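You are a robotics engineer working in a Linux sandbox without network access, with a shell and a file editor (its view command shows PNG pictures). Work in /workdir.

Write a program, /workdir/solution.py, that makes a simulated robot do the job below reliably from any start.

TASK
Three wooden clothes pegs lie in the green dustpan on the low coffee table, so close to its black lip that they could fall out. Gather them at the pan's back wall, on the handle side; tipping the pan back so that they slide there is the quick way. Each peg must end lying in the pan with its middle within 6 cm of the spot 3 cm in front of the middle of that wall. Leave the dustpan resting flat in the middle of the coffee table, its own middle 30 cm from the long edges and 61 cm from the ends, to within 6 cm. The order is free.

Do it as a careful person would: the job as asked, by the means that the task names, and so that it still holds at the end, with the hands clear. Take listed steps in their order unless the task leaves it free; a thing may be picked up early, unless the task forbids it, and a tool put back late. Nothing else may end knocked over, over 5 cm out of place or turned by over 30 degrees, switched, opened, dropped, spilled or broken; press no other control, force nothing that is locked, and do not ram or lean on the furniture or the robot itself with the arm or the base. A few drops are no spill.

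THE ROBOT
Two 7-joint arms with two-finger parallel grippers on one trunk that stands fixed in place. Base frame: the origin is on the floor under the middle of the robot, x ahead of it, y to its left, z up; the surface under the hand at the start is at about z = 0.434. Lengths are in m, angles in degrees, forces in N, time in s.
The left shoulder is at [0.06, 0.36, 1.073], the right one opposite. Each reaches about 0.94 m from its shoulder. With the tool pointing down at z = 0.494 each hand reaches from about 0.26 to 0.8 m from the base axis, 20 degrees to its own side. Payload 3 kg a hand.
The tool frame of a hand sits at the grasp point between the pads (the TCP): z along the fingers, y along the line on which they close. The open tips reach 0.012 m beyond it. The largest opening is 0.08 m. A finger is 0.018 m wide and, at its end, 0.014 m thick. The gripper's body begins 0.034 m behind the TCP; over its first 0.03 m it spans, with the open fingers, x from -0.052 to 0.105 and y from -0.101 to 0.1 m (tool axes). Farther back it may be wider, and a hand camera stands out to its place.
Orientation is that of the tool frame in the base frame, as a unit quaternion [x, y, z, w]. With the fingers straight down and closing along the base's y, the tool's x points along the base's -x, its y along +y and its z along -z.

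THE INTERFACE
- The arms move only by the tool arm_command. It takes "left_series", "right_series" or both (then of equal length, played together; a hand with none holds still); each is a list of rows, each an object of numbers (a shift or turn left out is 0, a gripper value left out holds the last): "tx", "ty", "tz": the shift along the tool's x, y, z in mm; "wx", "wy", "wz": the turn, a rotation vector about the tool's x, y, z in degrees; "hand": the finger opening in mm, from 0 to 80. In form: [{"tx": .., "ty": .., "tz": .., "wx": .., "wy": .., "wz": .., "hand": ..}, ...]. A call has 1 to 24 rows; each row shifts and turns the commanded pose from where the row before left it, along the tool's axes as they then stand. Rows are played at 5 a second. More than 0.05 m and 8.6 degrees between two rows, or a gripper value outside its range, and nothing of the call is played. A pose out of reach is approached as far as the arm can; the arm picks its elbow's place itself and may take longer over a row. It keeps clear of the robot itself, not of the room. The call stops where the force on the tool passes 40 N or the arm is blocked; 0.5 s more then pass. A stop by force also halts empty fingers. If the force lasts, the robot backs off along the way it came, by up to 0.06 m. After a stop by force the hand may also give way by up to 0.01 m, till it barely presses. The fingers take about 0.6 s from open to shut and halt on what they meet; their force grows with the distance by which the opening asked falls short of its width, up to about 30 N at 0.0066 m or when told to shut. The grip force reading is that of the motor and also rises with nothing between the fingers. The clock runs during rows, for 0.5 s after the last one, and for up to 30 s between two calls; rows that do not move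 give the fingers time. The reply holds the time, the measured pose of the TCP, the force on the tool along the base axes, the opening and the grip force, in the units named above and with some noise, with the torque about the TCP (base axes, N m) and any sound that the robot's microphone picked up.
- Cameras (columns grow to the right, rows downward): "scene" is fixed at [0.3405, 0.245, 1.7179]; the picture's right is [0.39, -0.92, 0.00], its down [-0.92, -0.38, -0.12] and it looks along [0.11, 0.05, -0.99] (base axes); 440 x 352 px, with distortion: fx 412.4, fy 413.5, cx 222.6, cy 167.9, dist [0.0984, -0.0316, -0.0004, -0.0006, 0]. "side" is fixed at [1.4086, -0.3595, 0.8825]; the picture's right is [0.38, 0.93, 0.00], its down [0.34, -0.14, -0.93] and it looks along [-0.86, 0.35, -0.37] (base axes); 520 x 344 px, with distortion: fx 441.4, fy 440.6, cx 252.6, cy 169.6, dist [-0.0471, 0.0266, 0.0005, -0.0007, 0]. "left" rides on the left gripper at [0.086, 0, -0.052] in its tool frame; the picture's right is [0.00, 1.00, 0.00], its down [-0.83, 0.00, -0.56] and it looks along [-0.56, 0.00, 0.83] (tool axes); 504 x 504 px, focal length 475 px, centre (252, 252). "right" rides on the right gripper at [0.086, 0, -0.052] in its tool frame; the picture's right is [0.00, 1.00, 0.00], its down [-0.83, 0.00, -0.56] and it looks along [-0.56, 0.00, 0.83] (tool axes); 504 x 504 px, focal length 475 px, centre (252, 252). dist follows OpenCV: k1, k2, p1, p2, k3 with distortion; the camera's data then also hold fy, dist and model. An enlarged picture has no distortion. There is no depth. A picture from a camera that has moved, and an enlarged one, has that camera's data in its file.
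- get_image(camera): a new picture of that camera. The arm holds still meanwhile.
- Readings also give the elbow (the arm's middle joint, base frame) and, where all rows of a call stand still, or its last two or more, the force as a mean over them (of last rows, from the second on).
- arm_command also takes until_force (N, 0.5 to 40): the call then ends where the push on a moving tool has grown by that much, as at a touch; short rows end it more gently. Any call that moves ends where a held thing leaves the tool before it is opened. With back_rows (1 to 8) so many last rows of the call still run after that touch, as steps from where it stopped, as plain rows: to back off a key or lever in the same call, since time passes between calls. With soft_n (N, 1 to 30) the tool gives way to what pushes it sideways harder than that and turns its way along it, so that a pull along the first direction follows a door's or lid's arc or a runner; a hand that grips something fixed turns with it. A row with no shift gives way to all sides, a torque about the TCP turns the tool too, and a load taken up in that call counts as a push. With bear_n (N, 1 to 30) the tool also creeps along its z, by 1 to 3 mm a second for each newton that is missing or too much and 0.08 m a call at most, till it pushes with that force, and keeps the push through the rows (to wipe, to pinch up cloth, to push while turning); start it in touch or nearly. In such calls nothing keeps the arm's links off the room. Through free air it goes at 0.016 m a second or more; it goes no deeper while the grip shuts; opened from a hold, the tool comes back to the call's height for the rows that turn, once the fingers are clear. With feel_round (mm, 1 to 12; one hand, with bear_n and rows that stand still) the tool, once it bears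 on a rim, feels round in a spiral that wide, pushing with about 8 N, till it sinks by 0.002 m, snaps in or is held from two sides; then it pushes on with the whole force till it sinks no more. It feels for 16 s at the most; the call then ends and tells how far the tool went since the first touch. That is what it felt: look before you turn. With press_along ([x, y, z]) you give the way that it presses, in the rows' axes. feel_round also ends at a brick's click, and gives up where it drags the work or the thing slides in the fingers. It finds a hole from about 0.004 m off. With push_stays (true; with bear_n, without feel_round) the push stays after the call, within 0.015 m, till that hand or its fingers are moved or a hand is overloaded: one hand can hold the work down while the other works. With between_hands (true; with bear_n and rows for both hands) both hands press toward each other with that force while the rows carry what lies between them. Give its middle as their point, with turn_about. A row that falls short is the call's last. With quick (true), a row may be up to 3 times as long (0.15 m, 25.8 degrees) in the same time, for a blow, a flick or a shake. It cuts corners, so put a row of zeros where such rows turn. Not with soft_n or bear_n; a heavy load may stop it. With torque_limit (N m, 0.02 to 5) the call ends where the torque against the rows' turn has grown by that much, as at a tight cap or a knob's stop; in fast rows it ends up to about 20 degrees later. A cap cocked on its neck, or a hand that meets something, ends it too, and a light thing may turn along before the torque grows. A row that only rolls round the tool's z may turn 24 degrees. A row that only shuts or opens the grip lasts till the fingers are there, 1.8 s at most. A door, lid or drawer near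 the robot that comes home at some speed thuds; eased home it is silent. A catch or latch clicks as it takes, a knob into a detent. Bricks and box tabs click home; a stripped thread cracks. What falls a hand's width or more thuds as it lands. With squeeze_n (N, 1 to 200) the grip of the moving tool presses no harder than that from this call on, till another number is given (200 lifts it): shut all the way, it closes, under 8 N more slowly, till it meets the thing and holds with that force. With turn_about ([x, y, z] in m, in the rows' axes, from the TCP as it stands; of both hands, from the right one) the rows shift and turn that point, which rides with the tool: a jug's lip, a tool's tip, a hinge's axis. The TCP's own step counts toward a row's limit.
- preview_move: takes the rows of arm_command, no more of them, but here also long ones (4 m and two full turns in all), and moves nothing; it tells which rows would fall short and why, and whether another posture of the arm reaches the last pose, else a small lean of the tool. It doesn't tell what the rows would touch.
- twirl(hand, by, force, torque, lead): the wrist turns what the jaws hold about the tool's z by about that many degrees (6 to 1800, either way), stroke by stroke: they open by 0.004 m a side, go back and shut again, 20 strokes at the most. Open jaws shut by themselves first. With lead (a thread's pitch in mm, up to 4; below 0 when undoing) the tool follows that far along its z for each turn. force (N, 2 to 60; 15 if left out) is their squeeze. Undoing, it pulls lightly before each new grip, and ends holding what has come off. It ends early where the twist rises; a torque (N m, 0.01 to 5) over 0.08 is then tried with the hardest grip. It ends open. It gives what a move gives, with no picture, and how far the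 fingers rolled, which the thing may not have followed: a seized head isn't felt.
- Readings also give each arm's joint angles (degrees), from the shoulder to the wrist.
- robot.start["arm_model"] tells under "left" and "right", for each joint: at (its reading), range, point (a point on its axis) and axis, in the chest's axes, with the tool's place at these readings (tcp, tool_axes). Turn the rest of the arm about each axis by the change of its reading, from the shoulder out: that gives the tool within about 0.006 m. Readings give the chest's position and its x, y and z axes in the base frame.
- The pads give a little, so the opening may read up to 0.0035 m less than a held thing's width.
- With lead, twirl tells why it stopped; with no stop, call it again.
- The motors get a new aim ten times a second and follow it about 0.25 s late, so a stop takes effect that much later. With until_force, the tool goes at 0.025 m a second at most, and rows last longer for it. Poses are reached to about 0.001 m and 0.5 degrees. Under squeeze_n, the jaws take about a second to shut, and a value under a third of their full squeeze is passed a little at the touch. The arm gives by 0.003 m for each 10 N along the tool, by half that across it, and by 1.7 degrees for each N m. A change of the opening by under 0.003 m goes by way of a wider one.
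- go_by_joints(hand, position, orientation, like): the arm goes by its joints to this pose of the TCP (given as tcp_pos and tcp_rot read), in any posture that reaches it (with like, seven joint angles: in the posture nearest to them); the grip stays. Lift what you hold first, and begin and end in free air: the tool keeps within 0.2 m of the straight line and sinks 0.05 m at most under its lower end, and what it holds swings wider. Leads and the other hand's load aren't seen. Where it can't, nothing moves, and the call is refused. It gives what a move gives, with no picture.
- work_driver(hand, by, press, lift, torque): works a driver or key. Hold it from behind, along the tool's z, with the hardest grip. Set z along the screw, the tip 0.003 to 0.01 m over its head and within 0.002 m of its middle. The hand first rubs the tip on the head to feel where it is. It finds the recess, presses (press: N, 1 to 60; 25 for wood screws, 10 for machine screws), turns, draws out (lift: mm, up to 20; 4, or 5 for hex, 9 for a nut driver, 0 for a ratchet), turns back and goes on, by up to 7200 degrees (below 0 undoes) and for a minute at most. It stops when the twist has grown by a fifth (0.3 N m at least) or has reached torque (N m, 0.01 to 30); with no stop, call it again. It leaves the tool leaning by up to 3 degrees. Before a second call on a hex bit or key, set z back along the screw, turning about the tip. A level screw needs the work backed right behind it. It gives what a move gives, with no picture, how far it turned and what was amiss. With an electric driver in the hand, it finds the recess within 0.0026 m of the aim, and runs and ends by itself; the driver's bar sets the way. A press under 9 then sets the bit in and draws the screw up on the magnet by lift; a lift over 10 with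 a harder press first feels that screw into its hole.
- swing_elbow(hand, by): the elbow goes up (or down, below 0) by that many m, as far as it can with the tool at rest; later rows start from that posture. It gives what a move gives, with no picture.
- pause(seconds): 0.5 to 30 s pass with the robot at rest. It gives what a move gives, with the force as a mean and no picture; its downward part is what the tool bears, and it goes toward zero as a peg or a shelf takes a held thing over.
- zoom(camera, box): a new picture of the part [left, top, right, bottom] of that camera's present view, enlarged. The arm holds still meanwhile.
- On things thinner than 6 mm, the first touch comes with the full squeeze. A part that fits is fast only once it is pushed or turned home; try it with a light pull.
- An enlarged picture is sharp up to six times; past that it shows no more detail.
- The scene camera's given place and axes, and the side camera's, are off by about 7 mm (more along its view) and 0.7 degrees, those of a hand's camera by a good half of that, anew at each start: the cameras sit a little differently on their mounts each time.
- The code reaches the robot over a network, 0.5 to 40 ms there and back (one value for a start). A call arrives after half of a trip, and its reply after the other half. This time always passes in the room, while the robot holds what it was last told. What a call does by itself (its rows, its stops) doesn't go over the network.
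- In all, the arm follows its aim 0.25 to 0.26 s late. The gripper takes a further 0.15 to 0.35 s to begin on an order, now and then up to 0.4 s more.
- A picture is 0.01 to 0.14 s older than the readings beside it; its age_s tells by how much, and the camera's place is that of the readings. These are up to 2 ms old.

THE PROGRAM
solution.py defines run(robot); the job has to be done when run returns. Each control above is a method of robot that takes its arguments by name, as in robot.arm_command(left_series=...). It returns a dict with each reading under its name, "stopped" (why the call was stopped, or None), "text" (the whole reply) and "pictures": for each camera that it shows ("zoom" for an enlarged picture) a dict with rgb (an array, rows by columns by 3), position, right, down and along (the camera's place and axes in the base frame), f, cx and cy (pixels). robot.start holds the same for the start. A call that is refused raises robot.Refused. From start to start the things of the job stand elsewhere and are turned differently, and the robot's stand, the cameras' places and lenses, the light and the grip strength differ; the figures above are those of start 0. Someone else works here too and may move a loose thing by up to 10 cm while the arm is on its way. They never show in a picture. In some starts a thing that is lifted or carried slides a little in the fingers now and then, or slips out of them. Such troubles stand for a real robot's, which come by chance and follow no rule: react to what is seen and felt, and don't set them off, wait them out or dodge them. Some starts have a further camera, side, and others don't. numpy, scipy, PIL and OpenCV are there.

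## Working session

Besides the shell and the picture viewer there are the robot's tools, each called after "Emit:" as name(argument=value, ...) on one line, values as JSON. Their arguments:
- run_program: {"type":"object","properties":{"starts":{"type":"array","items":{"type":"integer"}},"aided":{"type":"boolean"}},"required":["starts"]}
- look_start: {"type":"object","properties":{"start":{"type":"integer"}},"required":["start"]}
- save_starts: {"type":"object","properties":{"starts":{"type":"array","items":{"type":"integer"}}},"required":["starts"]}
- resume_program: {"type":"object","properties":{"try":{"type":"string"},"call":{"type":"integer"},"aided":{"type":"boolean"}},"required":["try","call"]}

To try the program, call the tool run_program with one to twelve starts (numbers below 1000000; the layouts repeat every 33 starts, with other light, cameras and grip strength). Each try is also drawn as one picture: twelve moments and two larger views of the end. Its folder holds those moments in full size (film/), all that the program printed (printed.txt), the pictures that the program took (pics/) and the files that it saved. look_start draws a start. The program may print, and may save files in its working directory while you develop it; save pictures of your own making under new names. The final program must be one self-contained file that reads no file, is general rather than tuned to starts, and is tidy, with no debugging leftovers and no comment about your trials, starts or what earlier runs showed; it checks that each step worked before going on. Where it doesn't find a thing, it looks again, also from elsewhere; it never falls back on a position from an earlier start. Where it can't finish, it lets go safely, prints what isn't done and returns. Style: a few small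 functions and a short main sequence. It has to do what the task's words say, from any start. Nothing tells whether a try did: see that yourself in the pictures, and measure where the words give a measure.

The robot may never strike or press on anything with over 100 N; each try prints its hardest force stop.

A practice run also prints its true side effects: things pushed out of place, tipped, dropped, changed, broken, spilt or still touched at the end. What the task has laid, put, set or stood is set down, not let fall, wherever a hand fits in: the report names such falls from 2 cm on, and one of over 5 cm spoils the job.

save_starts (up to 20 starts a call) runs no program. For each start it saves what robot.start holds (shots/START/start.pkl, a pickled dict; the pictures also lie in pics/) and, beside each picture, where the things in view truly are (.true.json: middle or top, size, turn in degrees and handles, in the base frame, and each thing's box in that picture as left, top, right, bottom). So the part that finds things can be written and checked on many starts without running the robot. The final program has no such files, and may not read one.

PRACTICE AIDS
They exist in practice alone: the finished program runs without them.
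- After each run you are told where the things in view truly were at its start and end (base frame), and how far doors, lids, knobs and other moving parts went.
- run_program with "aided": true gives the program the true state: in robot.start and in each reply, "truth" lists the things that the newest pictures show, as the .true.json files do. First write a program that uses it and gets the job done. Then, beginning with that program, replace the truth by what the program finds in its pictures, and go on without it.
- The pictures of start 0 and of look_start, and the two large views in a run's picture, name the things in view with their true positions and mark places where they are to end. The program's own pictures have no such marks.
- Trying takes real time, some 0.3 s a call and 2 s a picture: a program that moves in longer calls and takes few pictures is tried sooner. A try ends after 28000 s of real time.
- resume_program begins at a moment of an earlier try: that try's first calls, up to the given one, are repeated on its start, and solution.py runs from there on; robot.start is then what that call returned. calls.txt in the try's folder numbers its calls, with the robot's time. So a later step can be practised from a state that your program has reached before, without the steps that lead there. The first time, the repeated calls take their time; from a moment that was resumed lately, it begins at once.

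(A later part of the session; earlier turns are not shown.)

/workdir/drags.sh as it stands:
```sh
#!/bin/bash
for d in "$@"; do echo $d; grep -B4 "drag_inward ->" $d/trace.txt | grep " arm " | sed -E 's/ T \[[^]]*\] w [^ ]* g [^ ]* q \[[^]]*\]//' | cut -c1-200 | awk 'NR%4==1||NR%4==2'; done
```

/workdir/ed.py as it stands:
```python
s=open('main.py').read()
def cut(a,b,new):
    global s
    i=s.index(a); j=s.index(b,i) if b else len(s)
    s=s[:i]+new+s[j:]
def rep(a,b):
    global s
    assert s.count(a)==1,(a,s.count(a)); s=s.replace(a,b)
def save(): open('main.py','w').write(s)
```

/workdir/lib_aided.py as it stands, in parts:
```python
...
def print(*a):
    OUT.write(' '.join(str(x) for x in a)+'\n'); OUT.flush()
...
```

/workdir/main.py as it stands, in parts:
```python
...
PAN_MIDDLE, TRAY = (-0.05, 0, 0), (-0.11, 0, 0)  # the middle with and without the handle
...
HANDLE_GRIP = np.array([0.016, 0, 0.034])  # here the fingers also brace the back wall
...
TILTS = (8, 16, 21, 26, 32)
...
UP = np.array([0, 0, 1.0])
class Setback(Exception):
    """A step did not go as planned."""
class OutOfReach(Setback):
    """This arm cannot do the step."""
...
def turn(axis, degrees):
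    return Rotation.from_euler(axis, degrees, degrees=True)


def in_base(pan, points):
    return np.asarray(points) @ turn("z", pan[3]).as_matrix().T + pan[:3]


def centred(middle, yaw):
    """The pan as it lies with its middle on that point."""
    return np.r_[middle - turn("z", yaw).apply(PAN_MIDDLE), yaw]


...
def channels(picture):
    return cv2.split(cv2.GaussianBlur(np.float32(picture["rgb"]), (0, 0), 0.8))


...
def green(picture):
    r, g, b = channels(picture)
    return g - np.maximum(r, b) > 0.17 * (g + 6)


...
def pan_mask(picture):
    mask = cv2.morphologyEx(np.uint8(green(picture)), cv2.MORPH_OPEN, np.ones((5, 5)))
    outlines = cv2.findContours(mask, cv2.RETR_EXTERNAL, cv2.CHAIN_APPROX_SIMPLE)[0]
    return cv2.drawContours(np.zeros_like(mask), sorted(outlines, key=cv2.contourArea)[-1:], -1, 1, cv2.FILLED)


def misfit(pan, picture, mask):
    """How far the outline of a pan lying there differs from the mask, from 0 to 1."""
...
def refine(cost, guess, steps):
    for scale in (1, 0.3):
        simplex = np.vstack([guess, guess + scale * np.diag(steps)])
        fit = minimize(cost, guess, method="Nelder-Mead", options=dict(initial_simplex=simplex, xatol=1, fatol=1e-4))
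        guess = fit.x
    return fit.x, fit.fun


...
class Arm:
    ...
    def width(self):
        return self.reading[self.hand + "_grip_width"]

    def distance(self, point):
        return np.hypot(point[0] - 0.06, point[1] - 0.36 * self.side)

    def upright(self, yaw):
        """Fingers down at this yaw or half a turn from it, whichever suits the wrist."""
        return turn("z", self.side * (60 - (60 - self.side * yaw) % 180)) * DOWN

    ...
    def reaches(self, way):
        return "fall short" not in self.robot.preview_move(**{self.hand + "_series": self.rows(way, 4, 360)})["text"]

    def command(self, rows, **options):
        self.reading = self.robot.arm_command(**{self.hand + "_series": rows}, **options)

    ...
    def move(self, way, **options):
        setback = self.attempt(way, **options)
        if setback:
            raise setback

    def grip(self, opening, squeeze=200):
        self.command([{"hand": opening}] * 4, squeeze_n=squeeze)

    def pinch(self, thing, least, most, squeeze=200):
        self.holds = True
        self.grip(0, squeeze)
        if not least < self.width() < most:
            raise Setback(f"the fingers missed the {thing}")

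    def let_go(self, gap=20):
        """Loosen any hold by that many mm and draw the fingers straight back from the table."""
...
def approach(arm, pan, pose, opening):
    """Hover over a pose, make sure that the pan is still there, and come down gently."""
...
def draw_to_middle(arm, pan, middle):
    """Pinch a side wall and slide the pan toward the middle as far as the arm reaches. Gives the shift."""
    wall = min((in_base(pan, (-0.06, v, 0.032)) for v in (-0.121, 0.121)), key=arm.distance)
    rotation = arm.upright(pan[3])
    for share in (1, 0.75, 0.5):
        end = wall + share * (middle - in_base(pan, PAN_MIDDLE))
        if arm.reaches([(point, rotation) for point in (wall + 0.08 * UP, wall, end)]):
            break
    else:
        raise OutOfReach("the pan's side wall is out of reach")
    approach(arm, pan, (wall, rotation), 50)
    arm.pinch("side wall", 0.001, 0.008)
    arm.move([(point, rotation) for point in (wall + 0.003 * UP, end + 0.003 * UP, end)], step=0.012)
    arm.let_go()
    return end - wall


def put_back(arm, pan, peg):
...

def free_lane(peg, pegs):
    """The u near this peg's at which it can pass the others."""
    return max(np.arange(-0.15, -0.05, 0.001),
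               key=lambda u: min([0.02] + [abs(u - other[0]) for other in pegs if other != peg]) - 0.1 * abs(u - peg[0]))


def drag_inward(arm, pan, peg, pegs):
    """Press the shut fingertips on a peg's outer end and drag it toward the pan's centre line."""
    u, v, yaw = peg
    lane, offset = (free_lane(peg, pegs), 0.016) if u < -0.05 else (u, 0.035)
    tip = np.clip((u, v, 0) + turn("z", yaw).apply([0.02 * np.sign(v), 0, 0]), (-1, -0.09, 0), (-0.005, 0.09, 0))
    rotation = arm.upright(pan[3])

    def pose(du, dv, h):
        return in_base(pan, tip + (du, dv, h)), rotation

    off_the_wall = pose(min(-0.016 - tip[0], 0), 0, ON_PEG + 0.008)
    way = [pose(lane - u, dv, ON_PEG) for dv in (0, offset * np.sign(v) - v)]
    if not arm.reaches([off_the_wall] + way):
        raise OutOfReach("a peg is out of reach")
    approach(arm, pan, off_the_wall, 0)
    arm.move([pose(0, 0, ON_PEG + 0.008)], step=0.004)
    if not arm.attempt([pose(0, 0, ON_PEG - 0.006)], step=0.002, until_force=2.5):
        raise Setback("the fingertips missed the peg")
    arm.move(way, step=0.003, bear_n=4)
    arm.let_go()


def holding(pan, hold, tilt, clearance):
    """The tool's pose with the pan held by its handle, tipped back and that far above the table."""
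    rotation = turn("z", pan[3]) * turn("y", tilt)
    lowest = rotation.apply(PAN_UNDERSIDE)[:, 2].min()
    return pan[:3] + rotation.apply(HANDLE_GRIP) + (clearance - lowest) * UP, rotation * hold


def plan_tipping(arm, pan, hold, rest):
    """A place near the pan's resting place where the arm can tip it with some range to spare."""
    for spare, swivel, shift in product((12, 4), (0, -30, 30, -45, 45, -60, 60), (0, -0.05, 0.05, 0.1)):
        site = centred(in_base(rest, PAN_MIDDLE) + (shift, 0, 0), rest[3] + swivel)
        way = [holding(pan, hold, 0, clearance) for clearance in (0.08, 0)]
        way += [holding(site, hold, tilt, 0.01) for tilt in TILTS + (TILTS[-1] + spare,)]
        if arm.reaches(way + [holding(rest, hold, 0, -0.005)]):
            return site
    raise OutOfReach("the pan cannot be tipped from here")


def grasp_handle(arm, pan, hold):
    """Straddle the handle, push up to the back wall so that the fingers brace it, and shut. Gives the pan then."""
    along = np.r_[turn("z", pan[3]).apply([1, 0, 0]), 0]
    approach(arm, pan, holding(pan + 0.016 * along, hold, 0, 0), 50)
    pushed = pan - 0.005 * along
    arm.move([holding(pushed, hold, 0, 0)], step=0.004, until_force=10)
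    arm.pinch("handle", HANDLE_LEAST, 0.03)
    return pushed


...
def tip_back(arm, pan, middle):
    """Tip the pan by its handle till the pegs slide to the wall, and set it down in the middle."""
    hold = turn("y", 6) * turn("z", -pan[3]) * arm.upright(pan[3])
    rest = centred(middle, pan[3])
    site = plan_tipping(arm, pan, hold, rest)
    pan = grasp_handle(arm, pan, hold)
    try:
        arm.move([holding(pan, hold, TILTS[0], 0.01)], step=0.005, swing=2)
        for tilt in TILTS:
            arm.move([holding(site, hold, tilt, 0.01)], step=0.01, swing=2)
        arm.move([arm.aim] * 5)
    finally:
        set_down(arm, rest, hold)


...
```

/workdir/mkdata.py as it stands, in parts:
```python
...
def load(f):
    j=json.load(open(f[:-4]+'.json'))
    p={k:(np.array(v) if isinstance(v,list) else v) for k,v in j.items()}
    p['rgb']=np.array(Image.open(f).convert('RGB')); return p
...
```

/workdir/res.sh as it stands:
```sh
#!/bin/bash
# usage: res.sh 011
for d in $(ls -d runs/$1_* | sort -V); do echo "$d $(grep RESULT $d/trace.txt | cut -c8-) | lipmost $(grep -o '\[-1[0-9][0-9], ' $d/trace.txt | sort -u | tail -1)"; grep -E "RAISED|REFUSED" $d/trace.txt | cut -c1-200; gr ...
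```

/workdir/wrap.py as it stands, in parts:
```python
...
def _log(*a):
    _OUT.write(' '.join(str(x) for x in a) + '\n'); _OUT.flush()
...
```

Emit:
run_program(starts=[79,89,94,40,42,50], aided=true)

```text
start 79: the program ran to its end; ended at 163 s after 106 calls; force stops 0; side effects: none; picture: runs/021_start79/film.png
truly, at the start (base frame, m): clothes peg middle [0.615, 0.15, 0.443], turned -92.0 degrees; dustpan top [0.561, 0.1, 0.439], turned 0.0 degrees; clothes peg middle [0.628, 0.091, 0.443], turned -90.0 degrees; clothes peg middle [0.615, 0.05, 0.443], turned -88.0 degrees; dustpan middle [0.523, 0.1, 0.466], turned 0.0 degrees; coffee table top [0.452, -0.141, 0.434], turned -93.0 degrees
truly, at the end (base frame, m): clothes peg middle [0.425, -0.119, 0.442], turned -90.0 degrees; dustpan top [0.487, -0.137, 0.439], turned 1.0 degrees; clothes peg middle [0.439, -0.148, 0.442], turned -103.0 degrees; clothes peg middle [0.413, -0.155, 0.442], turned -90.0 degrees; dustpan middle [0.449, -0.137, 0.466], turned 1.0 degrees; coffee table top [0.452, -0.141, 0.434], turned -93.0 degrees
Looking again: a move fell short
Looking again: it found no way there; nothing moved
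Done: the pegs lie at the back wall and the dustpan rests in the middle of the table.

start 89: the program ran to its end; ended at 173 s after 107 calls; force stops 0; side effects: none; picture: runs/021_start89/film.png
truly, at the start (base frame, m): clothes peg middle [0.587, 0.15, 0.443], turned -92.0 degrees; dustpan top [0.533, 0.1, 0.439], turned 0.0 degrees; clothes peg middle [0.6, 0.091, 0.443], turned -90.0 degrees; clothes peg middle [0.587, 0.05, 0.443], turned -88.0 degrees; dustpan middle [0.495, 0.1, 0.466], turned 0.0 degrees; coffee table top [0.452, -0.141, 0.434], turned -93.0 degrees
truly, at the end (base frame, m): clothes peg middle [0.417, -0.109, 0.442], turned -91.0 degrees; dustpan top [0.478, -0.135, 0.439], turned 0.0 degrees; clothes peg middle [0.429, -0.141, 0.442], turned -92.0 degrees; clothes peg middle [0.404, -0.149, 0.442], turned -90.0 degrees; dustpan middle [0.44, -0.135, 0.466], turned 0.0 degrees; coffee table top [0.452, -0.141, 0.434], turned -93.0 degrees
Done: the pegs lie at the back wall and the dustpan rests in the middle of the table.

start 94: the program ran to its end; ended at 157 s after 101 calls; force stops 0; side effects: none; picture: runs/021_start94/film.png
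truly, at the start (base frame, m): clothes peg middle [0.592, 0.15, 0.443], turned -92.0 degrees; dustpan top [0.538, 0.1, 0.439], turned 0.0 degrees; clothes peg middle [0.605, 0.091, 0.443], turned -90.0 degrees; clothes peg middle [0.592, 0.05, 0.443], turned -88.0 degrees; dustpan middle [0.5, 0.1, 0.466], turned 0.0 degrees; coffee table top [0.452, -0.141, 0.434], turned -93.0 degrees
truly, at the end (base frame, m): clothes peg middle [0.416, -0.123, 0.442], turned -88.0 degrees; dustpan top [0.478, -0.145, 0.439], turned 0.0 degrees; clothes peg middle [0.43, -0.156, 0.442], turned -105.0 degrees; clothes peg middle [0.404, -0.166, 0.442], turned -91.0 degrees; dustpan middle [0.44, -0.145, 0.466], turned 0.0 degrees; coffee table top [0.452, -0.141, 0.434], turned -93.0 degrees
Looking again: a move fell short
Looking again: it found no way there; nothing moved
Done: the pegs lie at the back wall and the dustpan rests in the middle of the table.

start 40: the program ran to its end; ended at 167 s after 102 calls; force stops 0; side effects: none; picture: runs/021_start40/film.png
truly, at the start (base frame, m): clothes peg middle [0.498, -0.139, 0.443], turned 133.0 degrees; dustpan top [0.501, -0.065, 0.439], turned -135.0 degrees; clothes peg middle [0.447, -0.106, 0.443], turned 135.0 degrees; clothes peg middle [0.427, -0.067, 0.443], turned 137.0 degrees; dustpan middle [0.527, -0.038, 0.466], turned -135.0 degrees; coffee table top [0.429, 0.204, 0.434], turned 132.0 degrees
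truly, at the end (base frame, m): clothes peg middle [0.465, 0.212, 0.442], turned 146.0 degrees; dustpan top [0.401, 0.182, 0.439], turned -135.0 degrees; clothes peg middle [0.428, 0.222, 0.442], turned 140.0 degrees; clothes peg middle [0.427, 0.261, 0.442], turned 135.0 degrees; dustpan middle [0.428, 0.209, 0.466], turned -135.0 degrees; coffee table top [0.429, 0.204, 0.434], turned 132.0 degrees
Done: the pegs lie at the back wall and the dustpan rests in the middle of the table.

start 42: the program ran to its end; ended at 143 s after 87 calls; force stops 0; side effects: none; picture: runs/021_start42/film.png
truly, at the start (base frame, m): clothes peg middle [0.496, -0.321, 0.443], turned 88.0 degrees; dustpan top [0.55, -0.271, 0.439], turned 180.0 degrees; clothes peg middle [0.483, -0.262, 0.443], turned 90.0 degrees; clothes peg middle [0.496, -0.221, 0.443], turned 92.0 degrees; dustpan middle [0.588, -0.271, 0.466], turned 180.0 degrees; coffee table top [0.498, 0.091, 0.434], turned 87.0 degrees
truly, at the end (base frame, m): clothes peg middle [0.535, 0.069, 0.442], turned 97.0 degrees; dustpan top [0.472, 0.095, 0.439], turned -179.0 degrees; clothes peg middle [0.518, 0.107, 0.442], turned 90.0 degrees; clothes peg middle [0.546, 0.114, 0.442], turned 91.0 degrees; dustpan middle [0.51, 0.096, 0.466], turned -179.0 degrees; coffee table top [0.498, 0.091, 0.434], turned 87.0 degrees
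Done: the pegs lie at the back wall and the dustpan rests in the middle of the table.

start 50: the program ran to its end; ended at 166 s after 101 calls; force stops 0; side effects: none; picture: runs/021_start50/film.png
truly, at the start (base frame, m): clothes peg middle [0.446, -0.139, 0.443], turned 88.0 degrees; dustpan top [0.5, -0.089, 0.439], turned -180.0 degrees; clothes peg middle [0.433, -0.08, 0.443], turned 90.0 degrees; clothes peg middle [0.446, -0.039, 0.443], turned 92.0 degrees; dustpan middle [0.538, -0.089, 0.466], turned -180.0 degrees; coffee table top [0.448, 0.091, 0.434], turned 87.0 degrees
truly, at the end (base frame, m): clothes peg middle [0.479, 0.071, 0.442], turned 102.0 degrees; dustpan top [0.413, 0.093, 0.439], turned 180.0 degrees; clothes peg middle [0.461, 0.099, 0.442], turned 99.0 degrees; clothes peg middle [0.487, 0.131, 0.442], turned 90.0 degrees; dustpan middle [0.451, 0.093, 0.466], turned 180.0 degrees; coffee table top [0.448, 0.091, 0.434], turned 87.0 degrees
Done: the pegs lie at the back wall and the dustpan rests in the middle of the table.
```

```bash
cd /workdir && ./res.sh 020; ./res.sh 021; ./drags.sh runs/020_*; for d in runs/021_*; do echo $d $(grep -c preview $d/trace.txt) $(grep plan_tipping $d/trace.txt) $(grep -o 'tilt [0-9]*' $d/trace.txt | sort -k2 -n | tail -1); done
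```

```text
runs/020_start41 t 173.6 calls 35 pan off 16 tilt 0 yaw 1.0 pegs [16, 14, 48] table [0.448, 0.091, 0.434] | lipmost 
    find_pan RAISED the dustpan is not seen lying flat
    find_pan RAISED the dustpan is not seen lying flat
    find_pegs RAISED the dustpan is not seen lying flat
    find_pan RAISED the dustpan is not seen lying flat
    find_pan RAISED the dustpan is not seen lying flat
    find_pegs RAISED the dustpan is not seen lying flat
runs/021_start40 t 166.8 calls 102 pan off 5 tilt 0 yaw 45.0 pegs [31, 9, 46] table [0.429, 0.204, 0.434] | lipmost [-145, 
runs/021_start42 t 143.3 calls 87 pan off 13 tilt 0 yaw 1.0 pegs [32, 11, 32] table [0.498, 0.091, 0.434] | lipmost [-145, 
runs/021_start50 t 166.1 calls 101 pan off 4 tilt 0 yaw 0.0 pegs [29, 6, 47] table [0.448, 0.091, 0.434] | lipmost [-145, 
runs/021_start79 t 163.1 calls 106 pan off 5 tilt 0 yaw -179.0 pegs [24, 11, 32] table [0.452, -0.141, 0.434] | lipmost [-144, 
    tip_back RAISED a move fell short
    find_pan RAISED the dustpan is not seen lying flat
96 go_by_joints REFUSED it found no way there; nothing moved
    locate_pan RAISED it found no way there; nothing moved
runs/021_start89 t 173.1 calls 107 pan off 13 tilt 0 yaw -180.0 pegs [30, 6, 30] table [0.452, -0.141, 0.434] | lipmost [-144, 
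runs/021_start94 t 156.6 calls 101 pan off 13 tilt 0 yaw -180.0 pegs [27, 11, 34] table [0.452, -0.141, 0.434] | lipmost [-144, 
    tip_back RAISED a move fell short
91 go_by_joints REFUSED it found no way there; nothing moved
    locate_pan RAISED it found no way there; nothing moved
runs/020_start41
21 arm left 158.1 [0.4962, 0.0211, 0.4667] F [0.1, 0.4, 0.2] pan [0.502, 0.095, 0.434] 1.0 tilt 0 [[-12, -18, 8, 73], [-17, 9, 8, 72], [-3, -61, 8, 90]] 
22 arm left 160.0 [0.4966, 0.0204, 0.4596] F [-0.3, -0.5, 0.1] pan [0.503, 0.095, 0.434] 1.0 tilt 0 [[-13, -18, 8, 73], [-18, 9, 8, 72], [-3, -61, 8, 90]] STOP stopped in row 7 (left hand): the force 
runs/021_start40 6 plan_tipping -> array([ 0.4552, 0.2372, 0.434 , 45.2087]) 0.0 tilt 32
runs/021_start42 5 plan_tipping -> array([0.5 , 0.0956, 0.434 , 0.6798]) 0.0 tilt 30
runs/021_start50 5 plan_tipping -> array([0.49 , 0.095, 0.434, 0.042]) 0.0 tilt 32
runs/021_start79 8 plan_tipping -> array([ 0.4144, -0.1114, 0.434 , 150.5759]) 0.0 tilt 20
runs/021_start89 8 plan_tipping -> array([ 0.4066, -0.1101, 0.434 , 150.1187]) 0.0 tilt 32
runs/021_start94 10 plan_tipping -> array([ 0.4569, -0.1196, 0.434 , 149.4526]) 0.0 tilt 27
```

```bash
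cd /workdir && S='s/ T \[[^]]*\]//; s/ F \[[^]]*\]//'; grep -B3 "find_pan RAISED" runs/020_start41/trace.txt runs/021_start79/trace.txt -h | grep -E "go_|refine" | sed -E "$S" | cut -c1-110; for k in 50 40; do echo $k; grep -E " arm |find_pegs|Setback|RAISED" runs/021_start$k/trace.txt | sed -E "$S; s/ q \[[^]]*\]//; s/(\.[0-9]{3})[0-9]+/\1/g; s/ w [^ ]*//" | awk '{k=$0; sub(/.*tilt/,"",k); if(k!=p)print; p=k}' | cut -c1-170 | tail -22; done
```

```text
8 go_ left 142.9 [0.3913, 0.0576, 0.7629] w 0.0797 g 0.1 q [56, 31, -7, 126, -22, 52, -22] pan [0.499, 0.095, 
    refine -> (array([0.5033, 0.0957, 0.4251, 0.5825]), (0.1550079371078691)) 0.1
12 go_ left 146.1 [0.4325, 0.0958, 0.763] w 0.0797 g 0.0 q [23, 33, 7, 122, 15, 56, 18] pan [0.499, 0.095, 0.4
    refine -> (array([0.4982, 0.1   , 0.4249, 0.2108]), (0.12454406489791595)) 0.1
28 go_ left 169.8 [0.3924, 0.0556, 0.7627] w 0.0804 g 0.0 q [56, 32, -7, 126, -23, 52, -22] pan [0.503, 0.095,
    refine -> (array([0.5082, 0.0953, 0.4257, 1.3693]), (0.1568396404562278)) 0.0
32 go_ left 172.6 [0.4358, 0.0915, 0.7623] w 0.0804 g 0.0 q [23, 34, 8, 120, 14, 56, 19] pan [0.503, 0.095, 0.
    refine -> (array([0.5031, 0.0996, 0.4252, 1.2874]), (0.1369175843212871)) 0.0
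92 go_ left 150.4 [0.5188, -0.1385, 0.7631] w 0.0799 g 0.1 q [34, 66, 13, 60, 10, 80, 38] pan [0.41, -0.138, 0
    refine -> (array([  0.4117,  -0.1375,   0.4336, 180.2881]), (0.15434886794370942)) 0.1
50
46 arm left 76.3 [0.360, 0.026, 0.549] g 0.1 pan [0.49, 0.096, 0.434] 0.0 tilt 0 [[-131, -51, 9, 88], [-144, 8, 9, 90], [-113, 14, 9, 92]] 
51 arm left 85.7 [0.358, 0.027, 0.460] g 34.2 pan [0.49, 0.096, 0.434] 0.0 tilt 0 [[-131, -51, 9, 87], [-144, 8, 9, 90], [-113, 14, 9, 92]] STOP stopped in row 6 (left ha
52 arm left 91.1 [0.396, 0.058, 0.460] g 34.3 pan [0.491, 0.096, 0.434] 0.0 tilt 0 [[-96, -22, 9, 88], [-145, 8, 9, 90], [-94, 26, 9, 136]] 
    find_pegs -> [((-0.145), (0.010), 90), ((-0.095), (-0.017), 85), ((-0.095), (0.028), 140)] 1.1
62 arm left 104.2 [0.522, 0.094, 0.549] g 0.2 pan [0.491, 0.096, 0.434] 0.0 tilt 0 [[-96, -22, 9, 88], [-145, 8, 9, 90], [-94, 26, 9, 136]] 
66 arm left 112.3 [0.501, 0.095, 0.467] g 0.0 pan [0.485, 0.095, 0.434] 0.0 tilt 0 [[-95, -21, 9, 88], [-144, 9, 9, 90], [-93, 27, 9, 136]] 
67 arm left 114.3 [0.501, 0.096, 0.467] g 44.1 pan [0.485, 0.096, 0.434] 0.0 tilt 0 [[-95, -22, 9, 88], [-144, 9, 9, 90], [-93, 26, 9, 136]] 
68 arm left 115.9 [0.505, 0.095, 0.475] g 44.3 pan [0.484, 0.096, 0.444] 0.0 tilt 8 [[-94, -22, 9, 88], [-144, 8, 9, 90], [-92, 26, 9, 136]] 
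69 arm left 116.7 [0.510, 0.095, 0.474] g 43.5 pan [0.489, 0.096, 0.444] 0.0 tilt 8 [[-95, -22, 9, 88], [-144, 8, 8, 90], [-93, 26, 8, 136]] 
70 arm left 118.0 [0.514, 0.095, 0.471] g 44.1 pan [0.489, 0.096, 0.444] 0.0 tilt 16 [[-88, -22, 8, 88], [-137, 8, 9, 89], [-87, 26, 9, 135]] 
71 arm left 119.1 [0.516, 0.095, 0.474] g 43.8 pan [0.489, 0.095, 0.449] 0.0 tilt 21 [[-25, -23, 9, 128], [-71, 8, 9, 103], [-47, 31, 9, 142]] 
72 arm left 120.3 [0.518, 0.094, 0.484] g 44.1 pan [0.489, 0.095, 0.462] 0.0 tilt 26 [[-11, -22, 8, 101], [-29, 7, 8, 100], [-20, 40, 8, 119]] 
73 arm left 121.4 [0.521, 0.094, 0.496] g 44.2 pan [0.489, 0.095, 0.476] 0.0 tilt 32 [[-9, -21, 8, 99], [-26, 7, 8, 99], [-3, 47, 8, 90]] 
75 arm left 126.9 [0.505, 0.094, 0.482] g 43.4 pan [0.489, 0.095, 0.449] 0.0 tilt 0 [[-9, -21, 8, 101], [-27, 6, 8, 100], [-3, 47, 8, 90]] 
76 arm left 129.5 [0.506, 0.094, 0.467] g 44.3 pan [0.49, 0.094, 0.434] 0.0 tilt 0 [[-9, -21, 8, 101], [-27, 7, 8, 100], [-3, 48, 8, 90]] STOP stopped in row 10 (left han
77 arm left 131.3 [0.506, 0.094, 0.467] g 0.0 pan [0.489, 0.095, 0.434] 0.0 tilt 0 [[-9, -21, 8, 101], [-27, 6, 8, 100], [-3, 47, 8, 90]] 
    find_pegs -> [((-0.005), (0.048), 90), ((-0.009), (-0.017), 100), ((-0.027), (0.006), 100)] 1.7
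87 arm left 144.3 [0.471, 0.162, 0.548] g 0.1 pan [0.489, 0.095, 0.434] 0.0 tilt 0 [[-9, -21, 8, 101], [-27, 6, 8, 100], [-3, 47, 8, 90]] 
92 arm left 154.3 [0.481, 0.162, 0.459] g 34.4 pan [0.489, 0.095, 0.434] 0.0 tilt 0 [[-9, -21, 8, 101], [-27, 6, 8, 100], [-3, 47, 8, 90]] STOP stopped in row 7 (left han
93 arm left 156.0 [0.482, 0.149, 0.459] g 34.0 pan [0.49, 0.093, 0.434] 0.0 tilt 0 [[-11, -22, 8, 101], [-29, 6, 8, 99], [-3, 38, 8, 90]] 
94 arm left 158.2 [0.481, 0.149, 0.618] g 34.0 pan [0.49, 0.093, 0.434] 0.0 tilt 0 [[-11, -22, 8, 102], [-29, 6, 8, 99], [-3, 38, 8, 90]] 
    find_pegs -> [((-0.005), (0.040), 90), ((-0.011), (-0.017), 100), ((-0.029), (0.006), 100)] 1.6
40
53 arm left 88.2 [0.350, 0.182, 0.460] g 26.8 pan [0.454, 0.237, 0.434] 45.0 tilt 0 [[-132, -50, 9, 87], [-144, 9, 9, 90], [-113, 16, 9, 92]] 
    find_pegs -> [((-0.113), (0.016), 90), ((-0.145), (0.010), 90), ((-0.131), (-0.047), 90)] 1.1
63 arm left 102.1 [0.406, 0.097, 0.546] g 0.0 pan [0.454, 0.237, 0.434] 45.0 tilt 0 [[-132, -50, 9, 87], [-144, 9, 9, 90], [-113, 16, 9, 92]] 
68 arm left 111.7 [0.409, 0.095, 0.460] g 26.4 pan [0.454, 0.237, 0.434] 45.0 tilt 0 [[-132, -50, 9, 87], [-144, 9, 9, 90], [-113, 16, 9, 92]] STOP stopped in row 6 (left
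69 arm left 117.0 [0.413, 0.144, 0.460] g 26.4 pan [0.454, 0.237, 0.434] 45.0 tilt 0 [[-94, -23, 9, 88], [-144, 9, 9, 90], [-93, 27, 9, 135]] 
70 arm left 119.2 [0.412, 0.145, 0.619] g 27.0 pan [0.454, 0.237, 0.434] 45.0 tilt 0 [[-94, -21, 9, 88], [-144, 9, 9, 90], [-92, 28, 9, 136]] 
    find_pegs -> [((-0.145), (0.010), 90), ((-0.093), (0.028), 135), ((-0.095), (-0.017), 90)] 1.0
79 arm left 130.4 [0.474, 0.258, 0.548] g 0.1 pan [0.454, 0.237, 0.434] 45.0 tilt 0 [[-94, -21, 9, 88], [-144, 9, 9, 90], [-92, 28, 9, 136]] 
83 arm left 138.5 [0.461, 0.245, 0.467] g 0.0 pan [0.451, 0.234, 0.434] 45.0 tilt 0 [[-94, -21, 9, 88], [-144, 8, 9, 90], [-93, 27, 9, 136]] 
84 arm left 140.2 [0.461, 0.245, 0.467] g 33.9 pan [0.45, 0.234, 0.434] 45.0 tilt 0 [[-93, -22, 9, 88], [-144, 8, 9, 90], [-92, 26, 9, 136]] 
85 arm left 141.6 [0.464, 0.249, 0.475] g 33.9 pan [0.45, 0.234, 0.444] 45.0 tilt 8 [[-94, -21, 9, 88], [-144, 8, 10, 90], [-92, 27, 9, 136]] 
86 arm left 142.3 [0.469, 0.252, 0.475] g 33.9 pan [0.455, 0.237, 0.444] 45.0 tilt 8 [[-94, -21, 9, 88], [-144, 9, 9, 90], [-92, 28, 9, 136]] 
87 arm left 143.9 [0.472, 0.254, 0.473] g 33.9 pan [0.455, 0.237, 0.445] 46.0 tilt 16 [[-90, -20, 9, 88], [-138, 10, 10, 89], [-65, 28, 9, 134]] 
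88 arm left 145.0 [0.473, 0.256, 0.476] g 34.3 pan [0.455, 0.237, 0.451] 45.0 tilt 21 [[-12, -25, 8, 104], [-97, 8, 9, 96], [-3, 37, 7, 90]] 
89 arm left 146.1 [0.474, 0.258, 0.485] g 33.8 pan [0.454, 0.237, 0.462] 45.0 tilt 26 [[-9, -25, 9, 101], [-29, 8, 9, 95], [-3, 37, 8, 90]] 
90 arm left 147.3 [0.476, 0.260, 0.495] g 33.9 pan [0.454, 0.238, 0.476] 45.0 tilt 32 [[-10, -25, 9, 100], [-29, 8, 9, 95], [-3, 37, 9, 90]] 
91 arm left 148.8 [0.476, 0.260, 0.495] g 34.4 pan [0.454, 0.238, 0.476] 45.0 tilt 32 [[-11, -25, 8, 100], [-29, 8, 9, 94], [-3, 37, 8, 90]] 
92 arm left 152.8 [0.466, 0.248, 0.482] g 33.9 pan [0.455, 0.237, 0.449] 45.0 tilt 0 [[-10, -25, 8, 102], [-28, 9, 8, 95], [-3, 37, 8, 90]] 
93 arm left 155.5 [0.467, 0.249, 0.467] g 33.8 pan [0.457, 0.238, 0.434] 45.0 tilt 0 [[-10, -25, 8, 102], [-30, 9, 8, 95], [-4, 37, 8, 90]] STOP stopped in row 11 (left h
94 arm left 157.0 [0.466, 0.248, 0.467] g 0.1 pan [0.456, 0.237, 0.434] 45.0 tilt 0 [[-10, -25, 8, 101], [-30, 9, 8, 95], [-3, 37, 8, 90]] 
95 arm left 159.3 [0.477, 0.260, 0.624] g 0.0 pan [0.456, 0.237, 0.434] 45.0 tilt 0 [[-11, -24, 8, 101], [-30, 9, 8, 95], [-3, 37, 8, 90]] 
    find_pegs -> [((-0.005), (0.038), 90), ((-0.011), (-0.023), 100), ((-0.029), (0.008), 95)] 1.0
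```

```bash
cd /workdir && cat > showmask.py <<'E'
import sys,numpy as np,cv2,main as M
from mkdata import load
from PIL import Image
t=[]
for f in sys.argv[1:]:
    p=load(f); m=M.pan_mask(p); g=M.green(p)
    im=np.clip(p['rgb']*1.3,0,255).astype(np.uint8)
    t.append(np.vstack([im,np.dstack([m*120,g*200,m*120]).astype(np.uint8)]))
Image.fromarray(np.hstack(t)).resize((378*len(t),756)).save('/tmp/m1.png')
E
python3 - <<'E'
import glob,os,re
def bad(d):
    pics=[p for p in sorted(glob.glob(d+'/pics/*.png')) if not os.path.basename(p).startswith('000')]
    i=-1;out=[]
    for l in open(d+'/trace.txt'):
        if ' get_image ' in l: i+=1
        m=re.search(r'refine.*\((0\.\d+)\)\)',l)
        if m and float(m.group(1))>0.12: out.append((pics[i],round(float(m.group(1)),2)))
    print(out)
bad('runs/020_start41');bad('runs/021_start79')
E
```

```text
[('runs/020_start41/pics/106_left.png', 0.16), ('runs/020_start41/pics/111_left.png', 0.12), ('runs/020_start41/pics/116_left.png', 0.19), ('runs/020_start41/pics/129_left.png', 0.16), ('runs/020_start41/pics/134_left.png', 0.14)]
[('runs/021_start79/pics/017_left.png', 0.23), ('runs/021_start79/pics/066_right.png', 0.25), ('runs/021_start79/pics/090_right.png', 0.28), ('runs/021_start79/pics/114_left.png', 0.15)]
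```

```bash
cd /workdir && python3 showmask.py runs/020_start41/pics/106_left.png runs/020_start41/pics/111_left.png runs/021_start79/pics/114_left.png runs/021_start79/pics/090_right.png
```

```text
(no output)
```

View /tmp/m1.png

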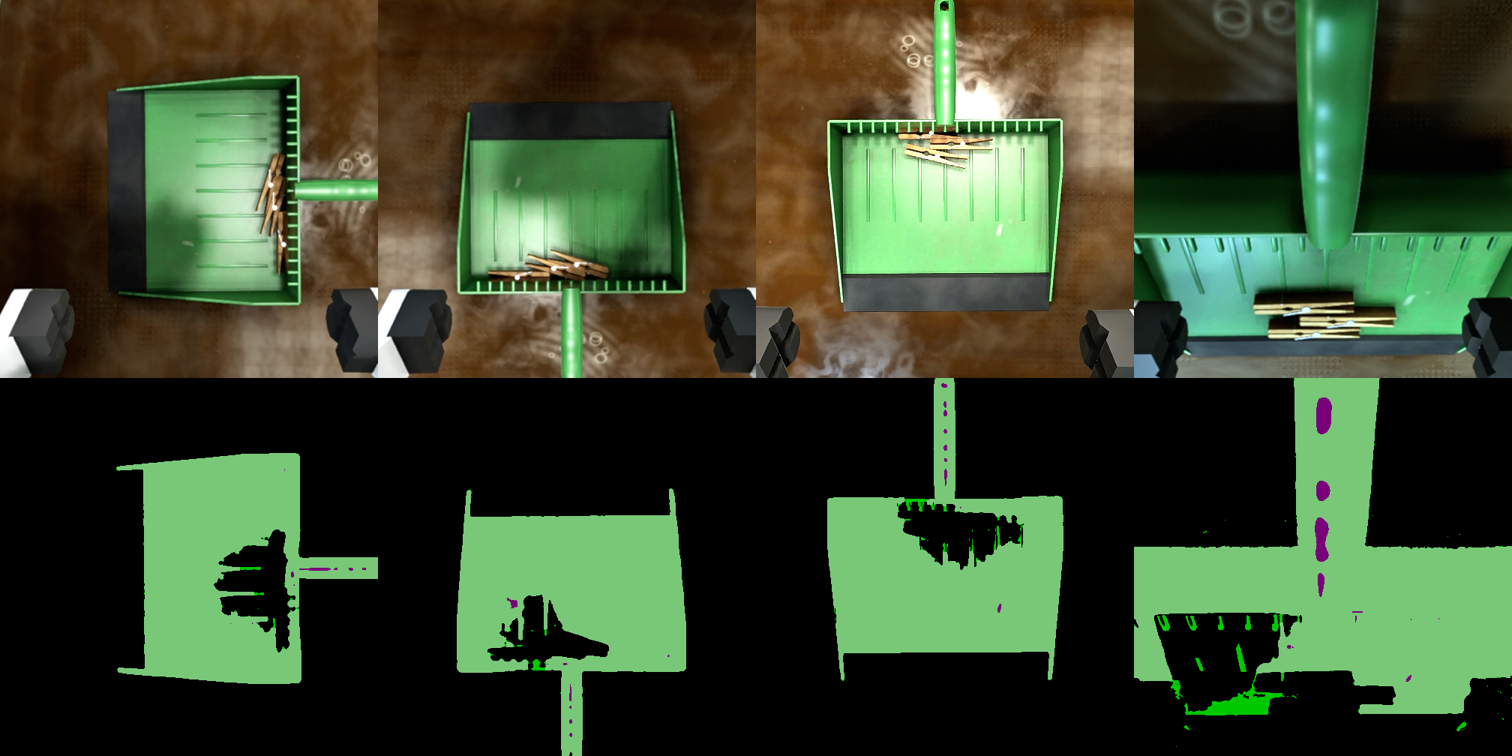

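```bash
cd /workdir && python3 mkdata.py && cat > pm.py <<'E'
import pickle, numpy as np, cv2, main as M
from mkdata import load
data=[d for d in pickle.load(open('data.pkl','rb')) if int(d[0].split('/')[1][:3])>=18 or '013_' in d[0]]
def mk(o,c,t=0.17):
    def f(pic):
        r,g,b=M.channels(pic)
        mask=np.uint8(g-np.maximum(r,b)>t*(g+6))
        mask=cv2.morphologyEx(mask,cv2.MORPH_OPEN,np.ones((o,o)))
        mask=cv2.morphologyEx(mask,cv2.MORPH_CLOSE,np.ones((c,c)))
        outlines=cv2.findContours(mask,cv2.RETR_EXTERNAL,cv2.CHAIN_APPROX_SIMPLE)[0]
        return cv2.drawContours(np.zeros_like(mask),sorted(outlines,key=cv2.contourArea)[-1:],-1,1,cv2.FILLED)
    return f
data=[d for d in data if '013_' not in d[0] or '79' in d[0]]
pics=[load(d[0]) for d in data]
print(len(data))
for a in ((5,1),(3,21),(5,21),(5,41),(3,21,0.13),(5,31,0.13),(5,31,0.1)):
    f=mk(*a);E=[];D=[]
    for pic,(p,tpan,_) in zip(pics,data):
        mask=f(pic)
        pan,err=M.refine(lambda x:M.misfit(x,pic,mask),np.array(tpan,float),[0.01,0.01,0.01,3]); E.append(err); D.append(pan-tpan)
    D=np.array(D)
    print(a,np.percentile(E,[50,90,98,100]).round(3),'xy',(1000*np.percentile(np.hypot(D[:,0],D[:,1]),[50,90,100])).round(1),'z',(1000*abs(D[:,2]).max()).round(1),'yaw',abs(D[:,3]).max().round(1),data[int(np.argmax(E))][0])
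E
python3 pm.py
```

```text
706 517 30
139
(5, 1) [0.018 0.041 0.141 0.157] xy [3.1 6.3 8.2] z 10.7 yaw 0.8 runs/020_start41/pics/129_left.png
(3, 21) [0.017 0.039 0.047 0.05 ] xy [3.1 6.3 8.3] z 10.6 yaw 0.8 runs/021_start40/pics/011_right.png
(5, 21) [0.017 0.04  0.047 0.144] xy [3.1 6.4 8.2] z 10.6 yaw 0.8 runs/021_start79/pics/114_left.png
(5, 41) [0.018 0.055 0.062 0.064] xy [3.1 6.5 8.2] z 10.1 yaw 0.8 runs/021_start40/pics/011_right.png
(3, 21, 0.13) [0.016 0.039 0.045 0.05 ] xy [3.2 6.3 8.1] z 8.7 yaw 0.8 runs/021_start40/pics/011_right.png
(5, 31, 0.13) [0.017 0.046 0.052 0.055] xy [3.2 6.3 8.2] z 8.4 yaw 0.8 runs/021_start40/pics/011_right.png
(5, 31, 0.1) [0.016 0.046 0.052 0.056] xy [3.1 6.3 8.1] z 8.3 yaw 0.8 runs/021_start40/pics/011_right.png
```

```bash
cd /workdir && python3 - <<'E'
exec(open('ed.py').read())
rep('''    mask = cv2.morphologyEx(np.uint8(green(picture)), cv2.MORPH_OPEN, np.ones((5, 5)))
''','''    """The largest green shape, with the holes that pegs and glare leave in it filled."""
    mask = cv2.morphologyEx(np.uint8(green(picture)), cv2.MORPH_OPEN, np.ones((3, 3)))
    mask = cv2.morphologyEx(mask, cv2.MORPH_CLOSE, np.ones((21, 21)))
''')
cut("def free_lane","def drag_inward",'''def free_lane(peg, pegs):
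    """The u, at most two peg widths toward the back wall, at which this peg best passes the others."""
    return max(peg[0] + np.arange(0, 0.0265, 0.001), key=lambda u: min(abs(u - other[0]) for other in pegs if other != peg))


''')
cut("def plan_tipping","def grasp_handle",'''def plan_tipping(arm, rest, hold):
    """A place near the pan's resting place where the arm can tip it with some range to spare."""
    for spare, reach, swivel in product((12, 4), (0.51, 0.46, 0.56), (0, -45, 45, -60, 60, -30, 30)):
        site = centred(in_base(rest, PAN_MIDDLE), rest[3] + swivel)
        site[0] += np.clip(reach - in_base(site, HANDLE_GRIP)[0], -0.06, 0.11)
        way = [holding(site, hold, tilt, 0.01) for tilt in range(TILTS[0], TILTS[-1] + spare + 1, 4)]
        if arm.reaches(way + [holding(rest, hold, 0, -0.005)]):
            return site
    raise OutOfReach("the pan cannot be tipped from here")


''')
rep('''    site = plan_tipping(arm, pan, hold, rest)
    pan = grasp_handle(arm, pan, hold)
''','''    pan = grasp_handle(arm, pan, hold)
    site = plan_tipping(arm, rest, hold)
''')
save()
E
cat main.py wrap.py > solution.py; cat > tilts.sh <<'E'
#!/bin/bash
for d in runs/$1_*; do echo $d $(grep -c preview $d/trace.txt) $(grep plan_tipping $d/trace.txt) $(grep -o 'tilt [0-9]*' $d/trace.txt | sort -k2 -n | tail -1) $(grep -o ' g [0-9.]*' $d/trace.txt | sort -k2 -n | tail -1); done
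E
chmod +x tilts.sh
```

```text
(no output)
```

Emit:
run_program(starts=[79,89,94,40,42,50], aided=true)

```text
start 79: the program ran to its end; ended at 155 s after 93 calls; force stops 0; side effects: none; picture: runs/022_start79/film.png
truly, at the start (base frame, m): clothes peg middle [0.615, 0.15, 0.443], turned -92.0 degrees; dustpan top [0.561, 0.1, 0.439], turned 0.0 degrees; clothes peg middle [0.628, 0.091, 0.443], turned -90.0 degrees; clothes peg middle [0.615, 0.05, 0.443], turned -88.0 degrees; dustpan middle [0.523, 0.1, 0.466], turned 0.0 degrees; coffee table top [0.452, -0.141, 0.434], turned -93.0 degrees
truly, at the end (base frame, m): clothes peg middle [0.421, -0.103, 0.442], turned -77.0 degrees; dustpan top [0.486, -0.136, 0.439], turned 0.0 degrees; clothes peg middle [0.437, -0.145, 0.442], turned -114.0 degrees; clothes peg middle [0.412, -0.153, 0.442], turned -90.0 degrees; dustpan middle [0.448, -0.136, 0.466], turned 0.0 degrees; coffee table top [0.452, -0.141, 0.434], turned -93.0 degrees
Done: the pegs lie at the back wall and the dustpan rests in the middle of the table.

start 89: the program ran to its end; ended at 181 s after 105 calls; force stops 0; side effects: none; picture: runs/022_start89/film.png
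truly, at the start (base frame, m): clothes peg middle [0.587, 0.15, 0.443], turned -92.0 degrees; dustpan top [0.533, 0.1, 0.439], turned 0.0 degrees; clothes peg middle [0.6, 0.091, 0.443], turned -90.0 degrees; clothes peg middle [0.587, 0.05, 0.443], turned -88.0 degrees; dustpan middle [0.495, 0.1, 0.466], turned 0.0 degrees; coffee table top [0.452, -0.141, 0.434], turned -93.0 degrees
truly, at the end (base frame, m): clothes peg middle [0.416, -0.102, 0.442], turned -90.0 degrees; dustpan top [0.477, -0.135, 0.439], turned 0.0 degrees; clothes peg middle [0.426, -0.147, 0.442], turned -97.0 degrees; clothes peg middle [0.403, -0.152, 0.442], turned -90.0 degrees; dustpan middle [0.439, -0.135, 0.466], turned 0.0 degrees; coffee table top [0.452, -0.141, 0.434], turned -93.0 degrees
Done: the pegs lie at the back wall and the dustpan rests in the middle of the table.

start 94: the program ran to its end; ended at 151 s after 87 calls; force stops 0; side effects: none; picture: runs/022_start94/film.png
truly, at the start (base frame, m): clothes peg middle [0.592, 0.15, 0.443], turned -92.0 degrees; dustpan top [0.538, 0.1, 0.439], turned 0.0 degrees; clothes peg middle [0.605, 0.091, 0.443], turned -90.0 degrees; clothes peg middle [0.592, 0.05, 0.443], turned -88.0 degrees; dustpan middle [0.5, 0.1, 0.466], turned 0.0 degrees; coffee table top [0.452, -0.141, 0.434], turned -93.0 degrees
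truly, at the end (base frame, m): clothes peg middle [0.417, -0.122, 0.442], turned -91.0 degrees; dustpan top [0.478, -0.146, 0.439], turned -1.0 degrees; clothes peg middle [0.429, -0.156, 0.442], turned -92.0 degrees; clothes peg middle [0.404, -0.158, 0.442], turned -91.0 degrees; dustpan middle [0.441, -0.145, 0.466], turned -1.0 degrees; coffee table top [0.452, -0.141, 0.434], turned -93.0 degrees
Done: the pegs lie at the back wall and the dustpan rests in the middle of the table.

start 40: the program ran to its end; ended at 168 s after 102 calls; force stops 0; side effects: none; picture: runs/022_start40/film.png
truly, at the start (base frame, m): clothes peg middle [0.498, -0.139, 0.443], turned 133.0 degrees; dustpan top [0.501, -0.065, 0.439], turned -135.0 degrees; clothes peg middle [0.447, -0.106, 0.443], turned 135.0 degrees; clothes peg middle [0.427, -0.067, 0.443], turned 137.0 degrees; dustpan middle [0.527, -0.038, 0.466], turned -135.0 degrees; coffee table top [0.429, 0.204, 0.434], turned 132.0 degrees
truly, at the end (base frame, m): clothes peg middle [0.462, 0.209, 0.442], turned 135.0 degrees; dustpan top [0.402, 0.183, 0.439], turned -135.0 degrees; clothes peg middle [0.427, 0.23, 0.442], turned 116.0 degrees; clothes peg middle [0.442, 0.247, 0.442], turned 135.0 degrees; dustpan middle [0.428, 0.21, 0.466], turned -135.0 degrees; coffee table top [0.429, 0.204, 0.434], turned 132.0 degrees
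Done: the pegs lie at the back wall and the dustpan rests in the middle of the table.

start 42: the program ran to its end; ended at 144 s after 86 calls; force stops 0; side effects: none; picture: runs/022_start42/film.png
truly, at the start (base frame, m): clothes peg middle [0.496, -0.321, 0.443], turned 88.0 degrees; dustpan top [0.55, -0.271, 0.439], turned 180.0 degrees; clothes peg middle [0.483, -0.262, 0.443], turned 90.0 degrees; clothes peg middle [0.496, -0.221, 0.443], turned 92.0 degrees; dustpan middle [0.588, -0.271, 0.466], turned 180.0 degrees; coffee table top [0.498, 0.091, 0.434], turned 87.0 degrees
truly, at the end (base frame, m): clothes peg middle [0.533, 0.077, 0.442], turned 90.0 degrees; dustpan top [0.471, 0.095, 0.439], turned -179.0 degrees; clothes peg middle [0.521, 0.104, 0.442], turned 90.0 degrees; clothes peg middle [0.545, 0.11, 0.442], turned 91.0 degrees; dustpan middle [0.509, 0.096, 0.466], turned -179.0 degrees; coffee table top [0.498, 0.091, 0.434], turned 87.0 degrees
Done: the pegs lie at the back wall and the dustpan rests in the middle of the table.

start 50: the program ran to its end; ended at 141 s after 85 calls; force stops 0; side effects: none; picture: runs/022_start50/film.png
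truly, at the start (base frame, m): clothes peg middle [0.446, -0.139, 0.443], turned 88.0 degrees; dustpan top [0.5, -0.089, 0.439], turned -180.0 degrees; clothes peg middle [0.433, -0.08, 0.443], turned 90.0 degrees; clothes peg middle [0.446, -0.039, 0.443], turned 92.0 degrees; dustpan middle [0.538, -0.089, 0.466], turned -180.0 degrees; coffee table top [0.448, 0.091, 0.434], turned 87.0 degrees
truly, at the end (base frame, m): clothes peg middle [0.478, 0.065, 0.442], turned 93.0 degrees; dustpan top [0.416, 0.093, 0.439], turned -180.0 degrees; clothes peg middle [0.465, 0.103, 0.442], turned 68.0 degrees; clothes peg middle [0.49, 0.111, 0.442], turned 90.0 degrees; dustpan middle [0.454, 0.093, 0.466], turned -180.0 degrees; coffee table top [0.448, 0.091, 0.434], turned 87.0 degrees
Done: the pegs lie at the back wall and the dustpan rests in the middle of the table.
```

```bash
cd /workdir && ./res.sh 022; ./tilts.sh 022
```

```text
runs/022_start40 t 168.3 calls 102 pan off 6 tilt 0 yaw 45.0 pegs [29, 15, 32] table [0.429, 0.204, 0.434] | lipmost [-145, 
runs/022_start42 t 143.5 calls 86 pan off 12 tilt 0 yaw 1.0 pegs [24, 8, 30] table [0.498, 0.091, 0.434] | lipmost [-145, 
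runs/022_start50 t 140.8 calls 85 pan off 6 tilt 0 yaw 0.0 pegs [32, 10, 32] table [0.448, 0.091, 0.434] | lipmost [-144, 
runs/022_start79 t 155.0 calls 93 pan off 6 tilt 0 yaw -180.0 pegs [38, 9, 32] table [0.452, -0.141, 0.434] | lipmost [-144, 
runs/022_start89 t 180.9 calls 105 pan off 14 tilt 0 yaw -180.0 pegs [36, 13, 32] table [0.452, -0.141, 0.434] | lipmost [-144, 
runs/022_start94 t 150.5 calls 87 pan off 12 tilt 0 yaw 179.0 pegs [27, 12, 31] table [0.452, -0.141, 0.434] | lipmost [-144, 
runs/022_start40 6 plan_tipping -> array([ 0.4987, 0.2369, 0.434 , 44.8832]) 0.0 tilt 31 g 34.7
runs/022_start42 4 plan_tipping -> array([0.494 , 0.0957, 0.434 , 0.7751]) 0.0 tilt 29 g 28.5
runs/022_start50 4 plan_tipping -> array([0.494 , 0.0935, 0.434 , 0.178 ]) 0.0 tilt 32 g 44.4
runs/022_start79 5 plan_tipping -> array([ 0.5214, -0.1009, 0.434 , 135.3671]) 0.0 tilt 31 g 31.8
runs/022_start89 5 plan_tipping -> array([ 0.5213, -0.0996, 0.434 , 134.8893]) 0.0 tilt 32 g 38.5
runs/022_start94 5 plan_tipping -> array([ 0.5212, -0.1093, 0.434 , 134.4077]) 0.0 tilt 30 g 28.5
```

```bash
cd /workdir && python3 - <<'E'
exec(open('ed.py').read())
rep('''    arm.move([(point, rotation) for point in (wall + 0.003 * UP, end + 0.003 * UP, end)], step=0.012)
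    arm.let_go()
''','''    arm.move([(point, rotation) for point in (wall + 0.003 * UP, end + 0.003 * UP, end)], step=0.012)
    if arm.width() < 0.001:
        raise Setback("the side wall slipped out of the fingers")
    arm.let_go()
''')
save()
E
cat > hack.py <<'E'

# ---- fault injection
_main = _run
_done = set()
def _once(k):
    if k in _done: return False
    _done.add(k); _log('HACK', k); return True
_draw, _drag, _tip, _move = draw_to_middle, drag_inward, tip_back, Arm.move
_mode = [None]
def draw_to_middle(arm, pan, middle):
    if _once('peg out'):
        u, v = -0.131, 0.05 * (1 if arm.distance(in_base(pan, (-0.13, 0.05, 0))) < arm.distance(in_base(pan, (-0.13, -0.05, 0))) else -1)
        rot = arm.upright(pan[3] + 90)
        approach(arm, pan, (in_base(pan, (u + 0.003, v * 1.44, 0.0185)), rot), 36)
        arm.pinch('peg', 0.005, 0.02, squeeze=8)
        T = turn('z', OUT[2]) * rot
        arm.move([(in_base(pan, (u, v * 1.44, 0.06)), rot), (in_base(pan, (OUT[0], OUT[1] * np.sign(v), 0.06)), T), (in_base(pan, (OUT[0], OUT[1] * np.sign(v), 0.016)), T)], step=0.01)
        arm.let_go(8)
        return np.zeros(3)
    if _once('pan off'): pan = pan + (0.03, 0.02, 0, 0)
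    _mode[0] = 'draw'
    return _draw(arm, pan, middle)
def drag_inward(arm, pan, peg, pegs):
    _mode[0] = 'drag'
    if _once('peg off'): peg = (peg[0] + 0.03, peg[1], peg[2])
    return _drag(arm, pan, peg, pegs)
def tip_back(arm, pan, middle):
    _mode[0] = 'tip'; _mode.append(0)
    return _tip(arm, pan, middle)
def _mv(self, way, **k):
    if _mode[0] == 'draw' and k.get('step') == 0.012 and _once('slip draw'):
        _move(self, [way[0], (0.7 * way[0][0] + 0.3 * way[1][0], way[0][1])], **k)
        self.grip(20); _move(self, [(self.aim[0] + 0.06 * UP, way[0][1])]); self.grip(0)
        return _move(self, [(way[1][0] + 0.06 * UP, way[0][1])], **k)
    if _mode[0] == 'tip' and k.get('swing') == 2:
        _mode[-1] += 1
        if _mode[-1] == 3 and _once('slip tip'):
            self.command([{'hand': 27}] * 5)
    return _move(self, way, **k)
Arm.move = _mv
E
(cat main.py wrap.py hack.py; echo "OUT = (-0.225, 0.09, 25)") > solution.py
```

```text
(no output)
```

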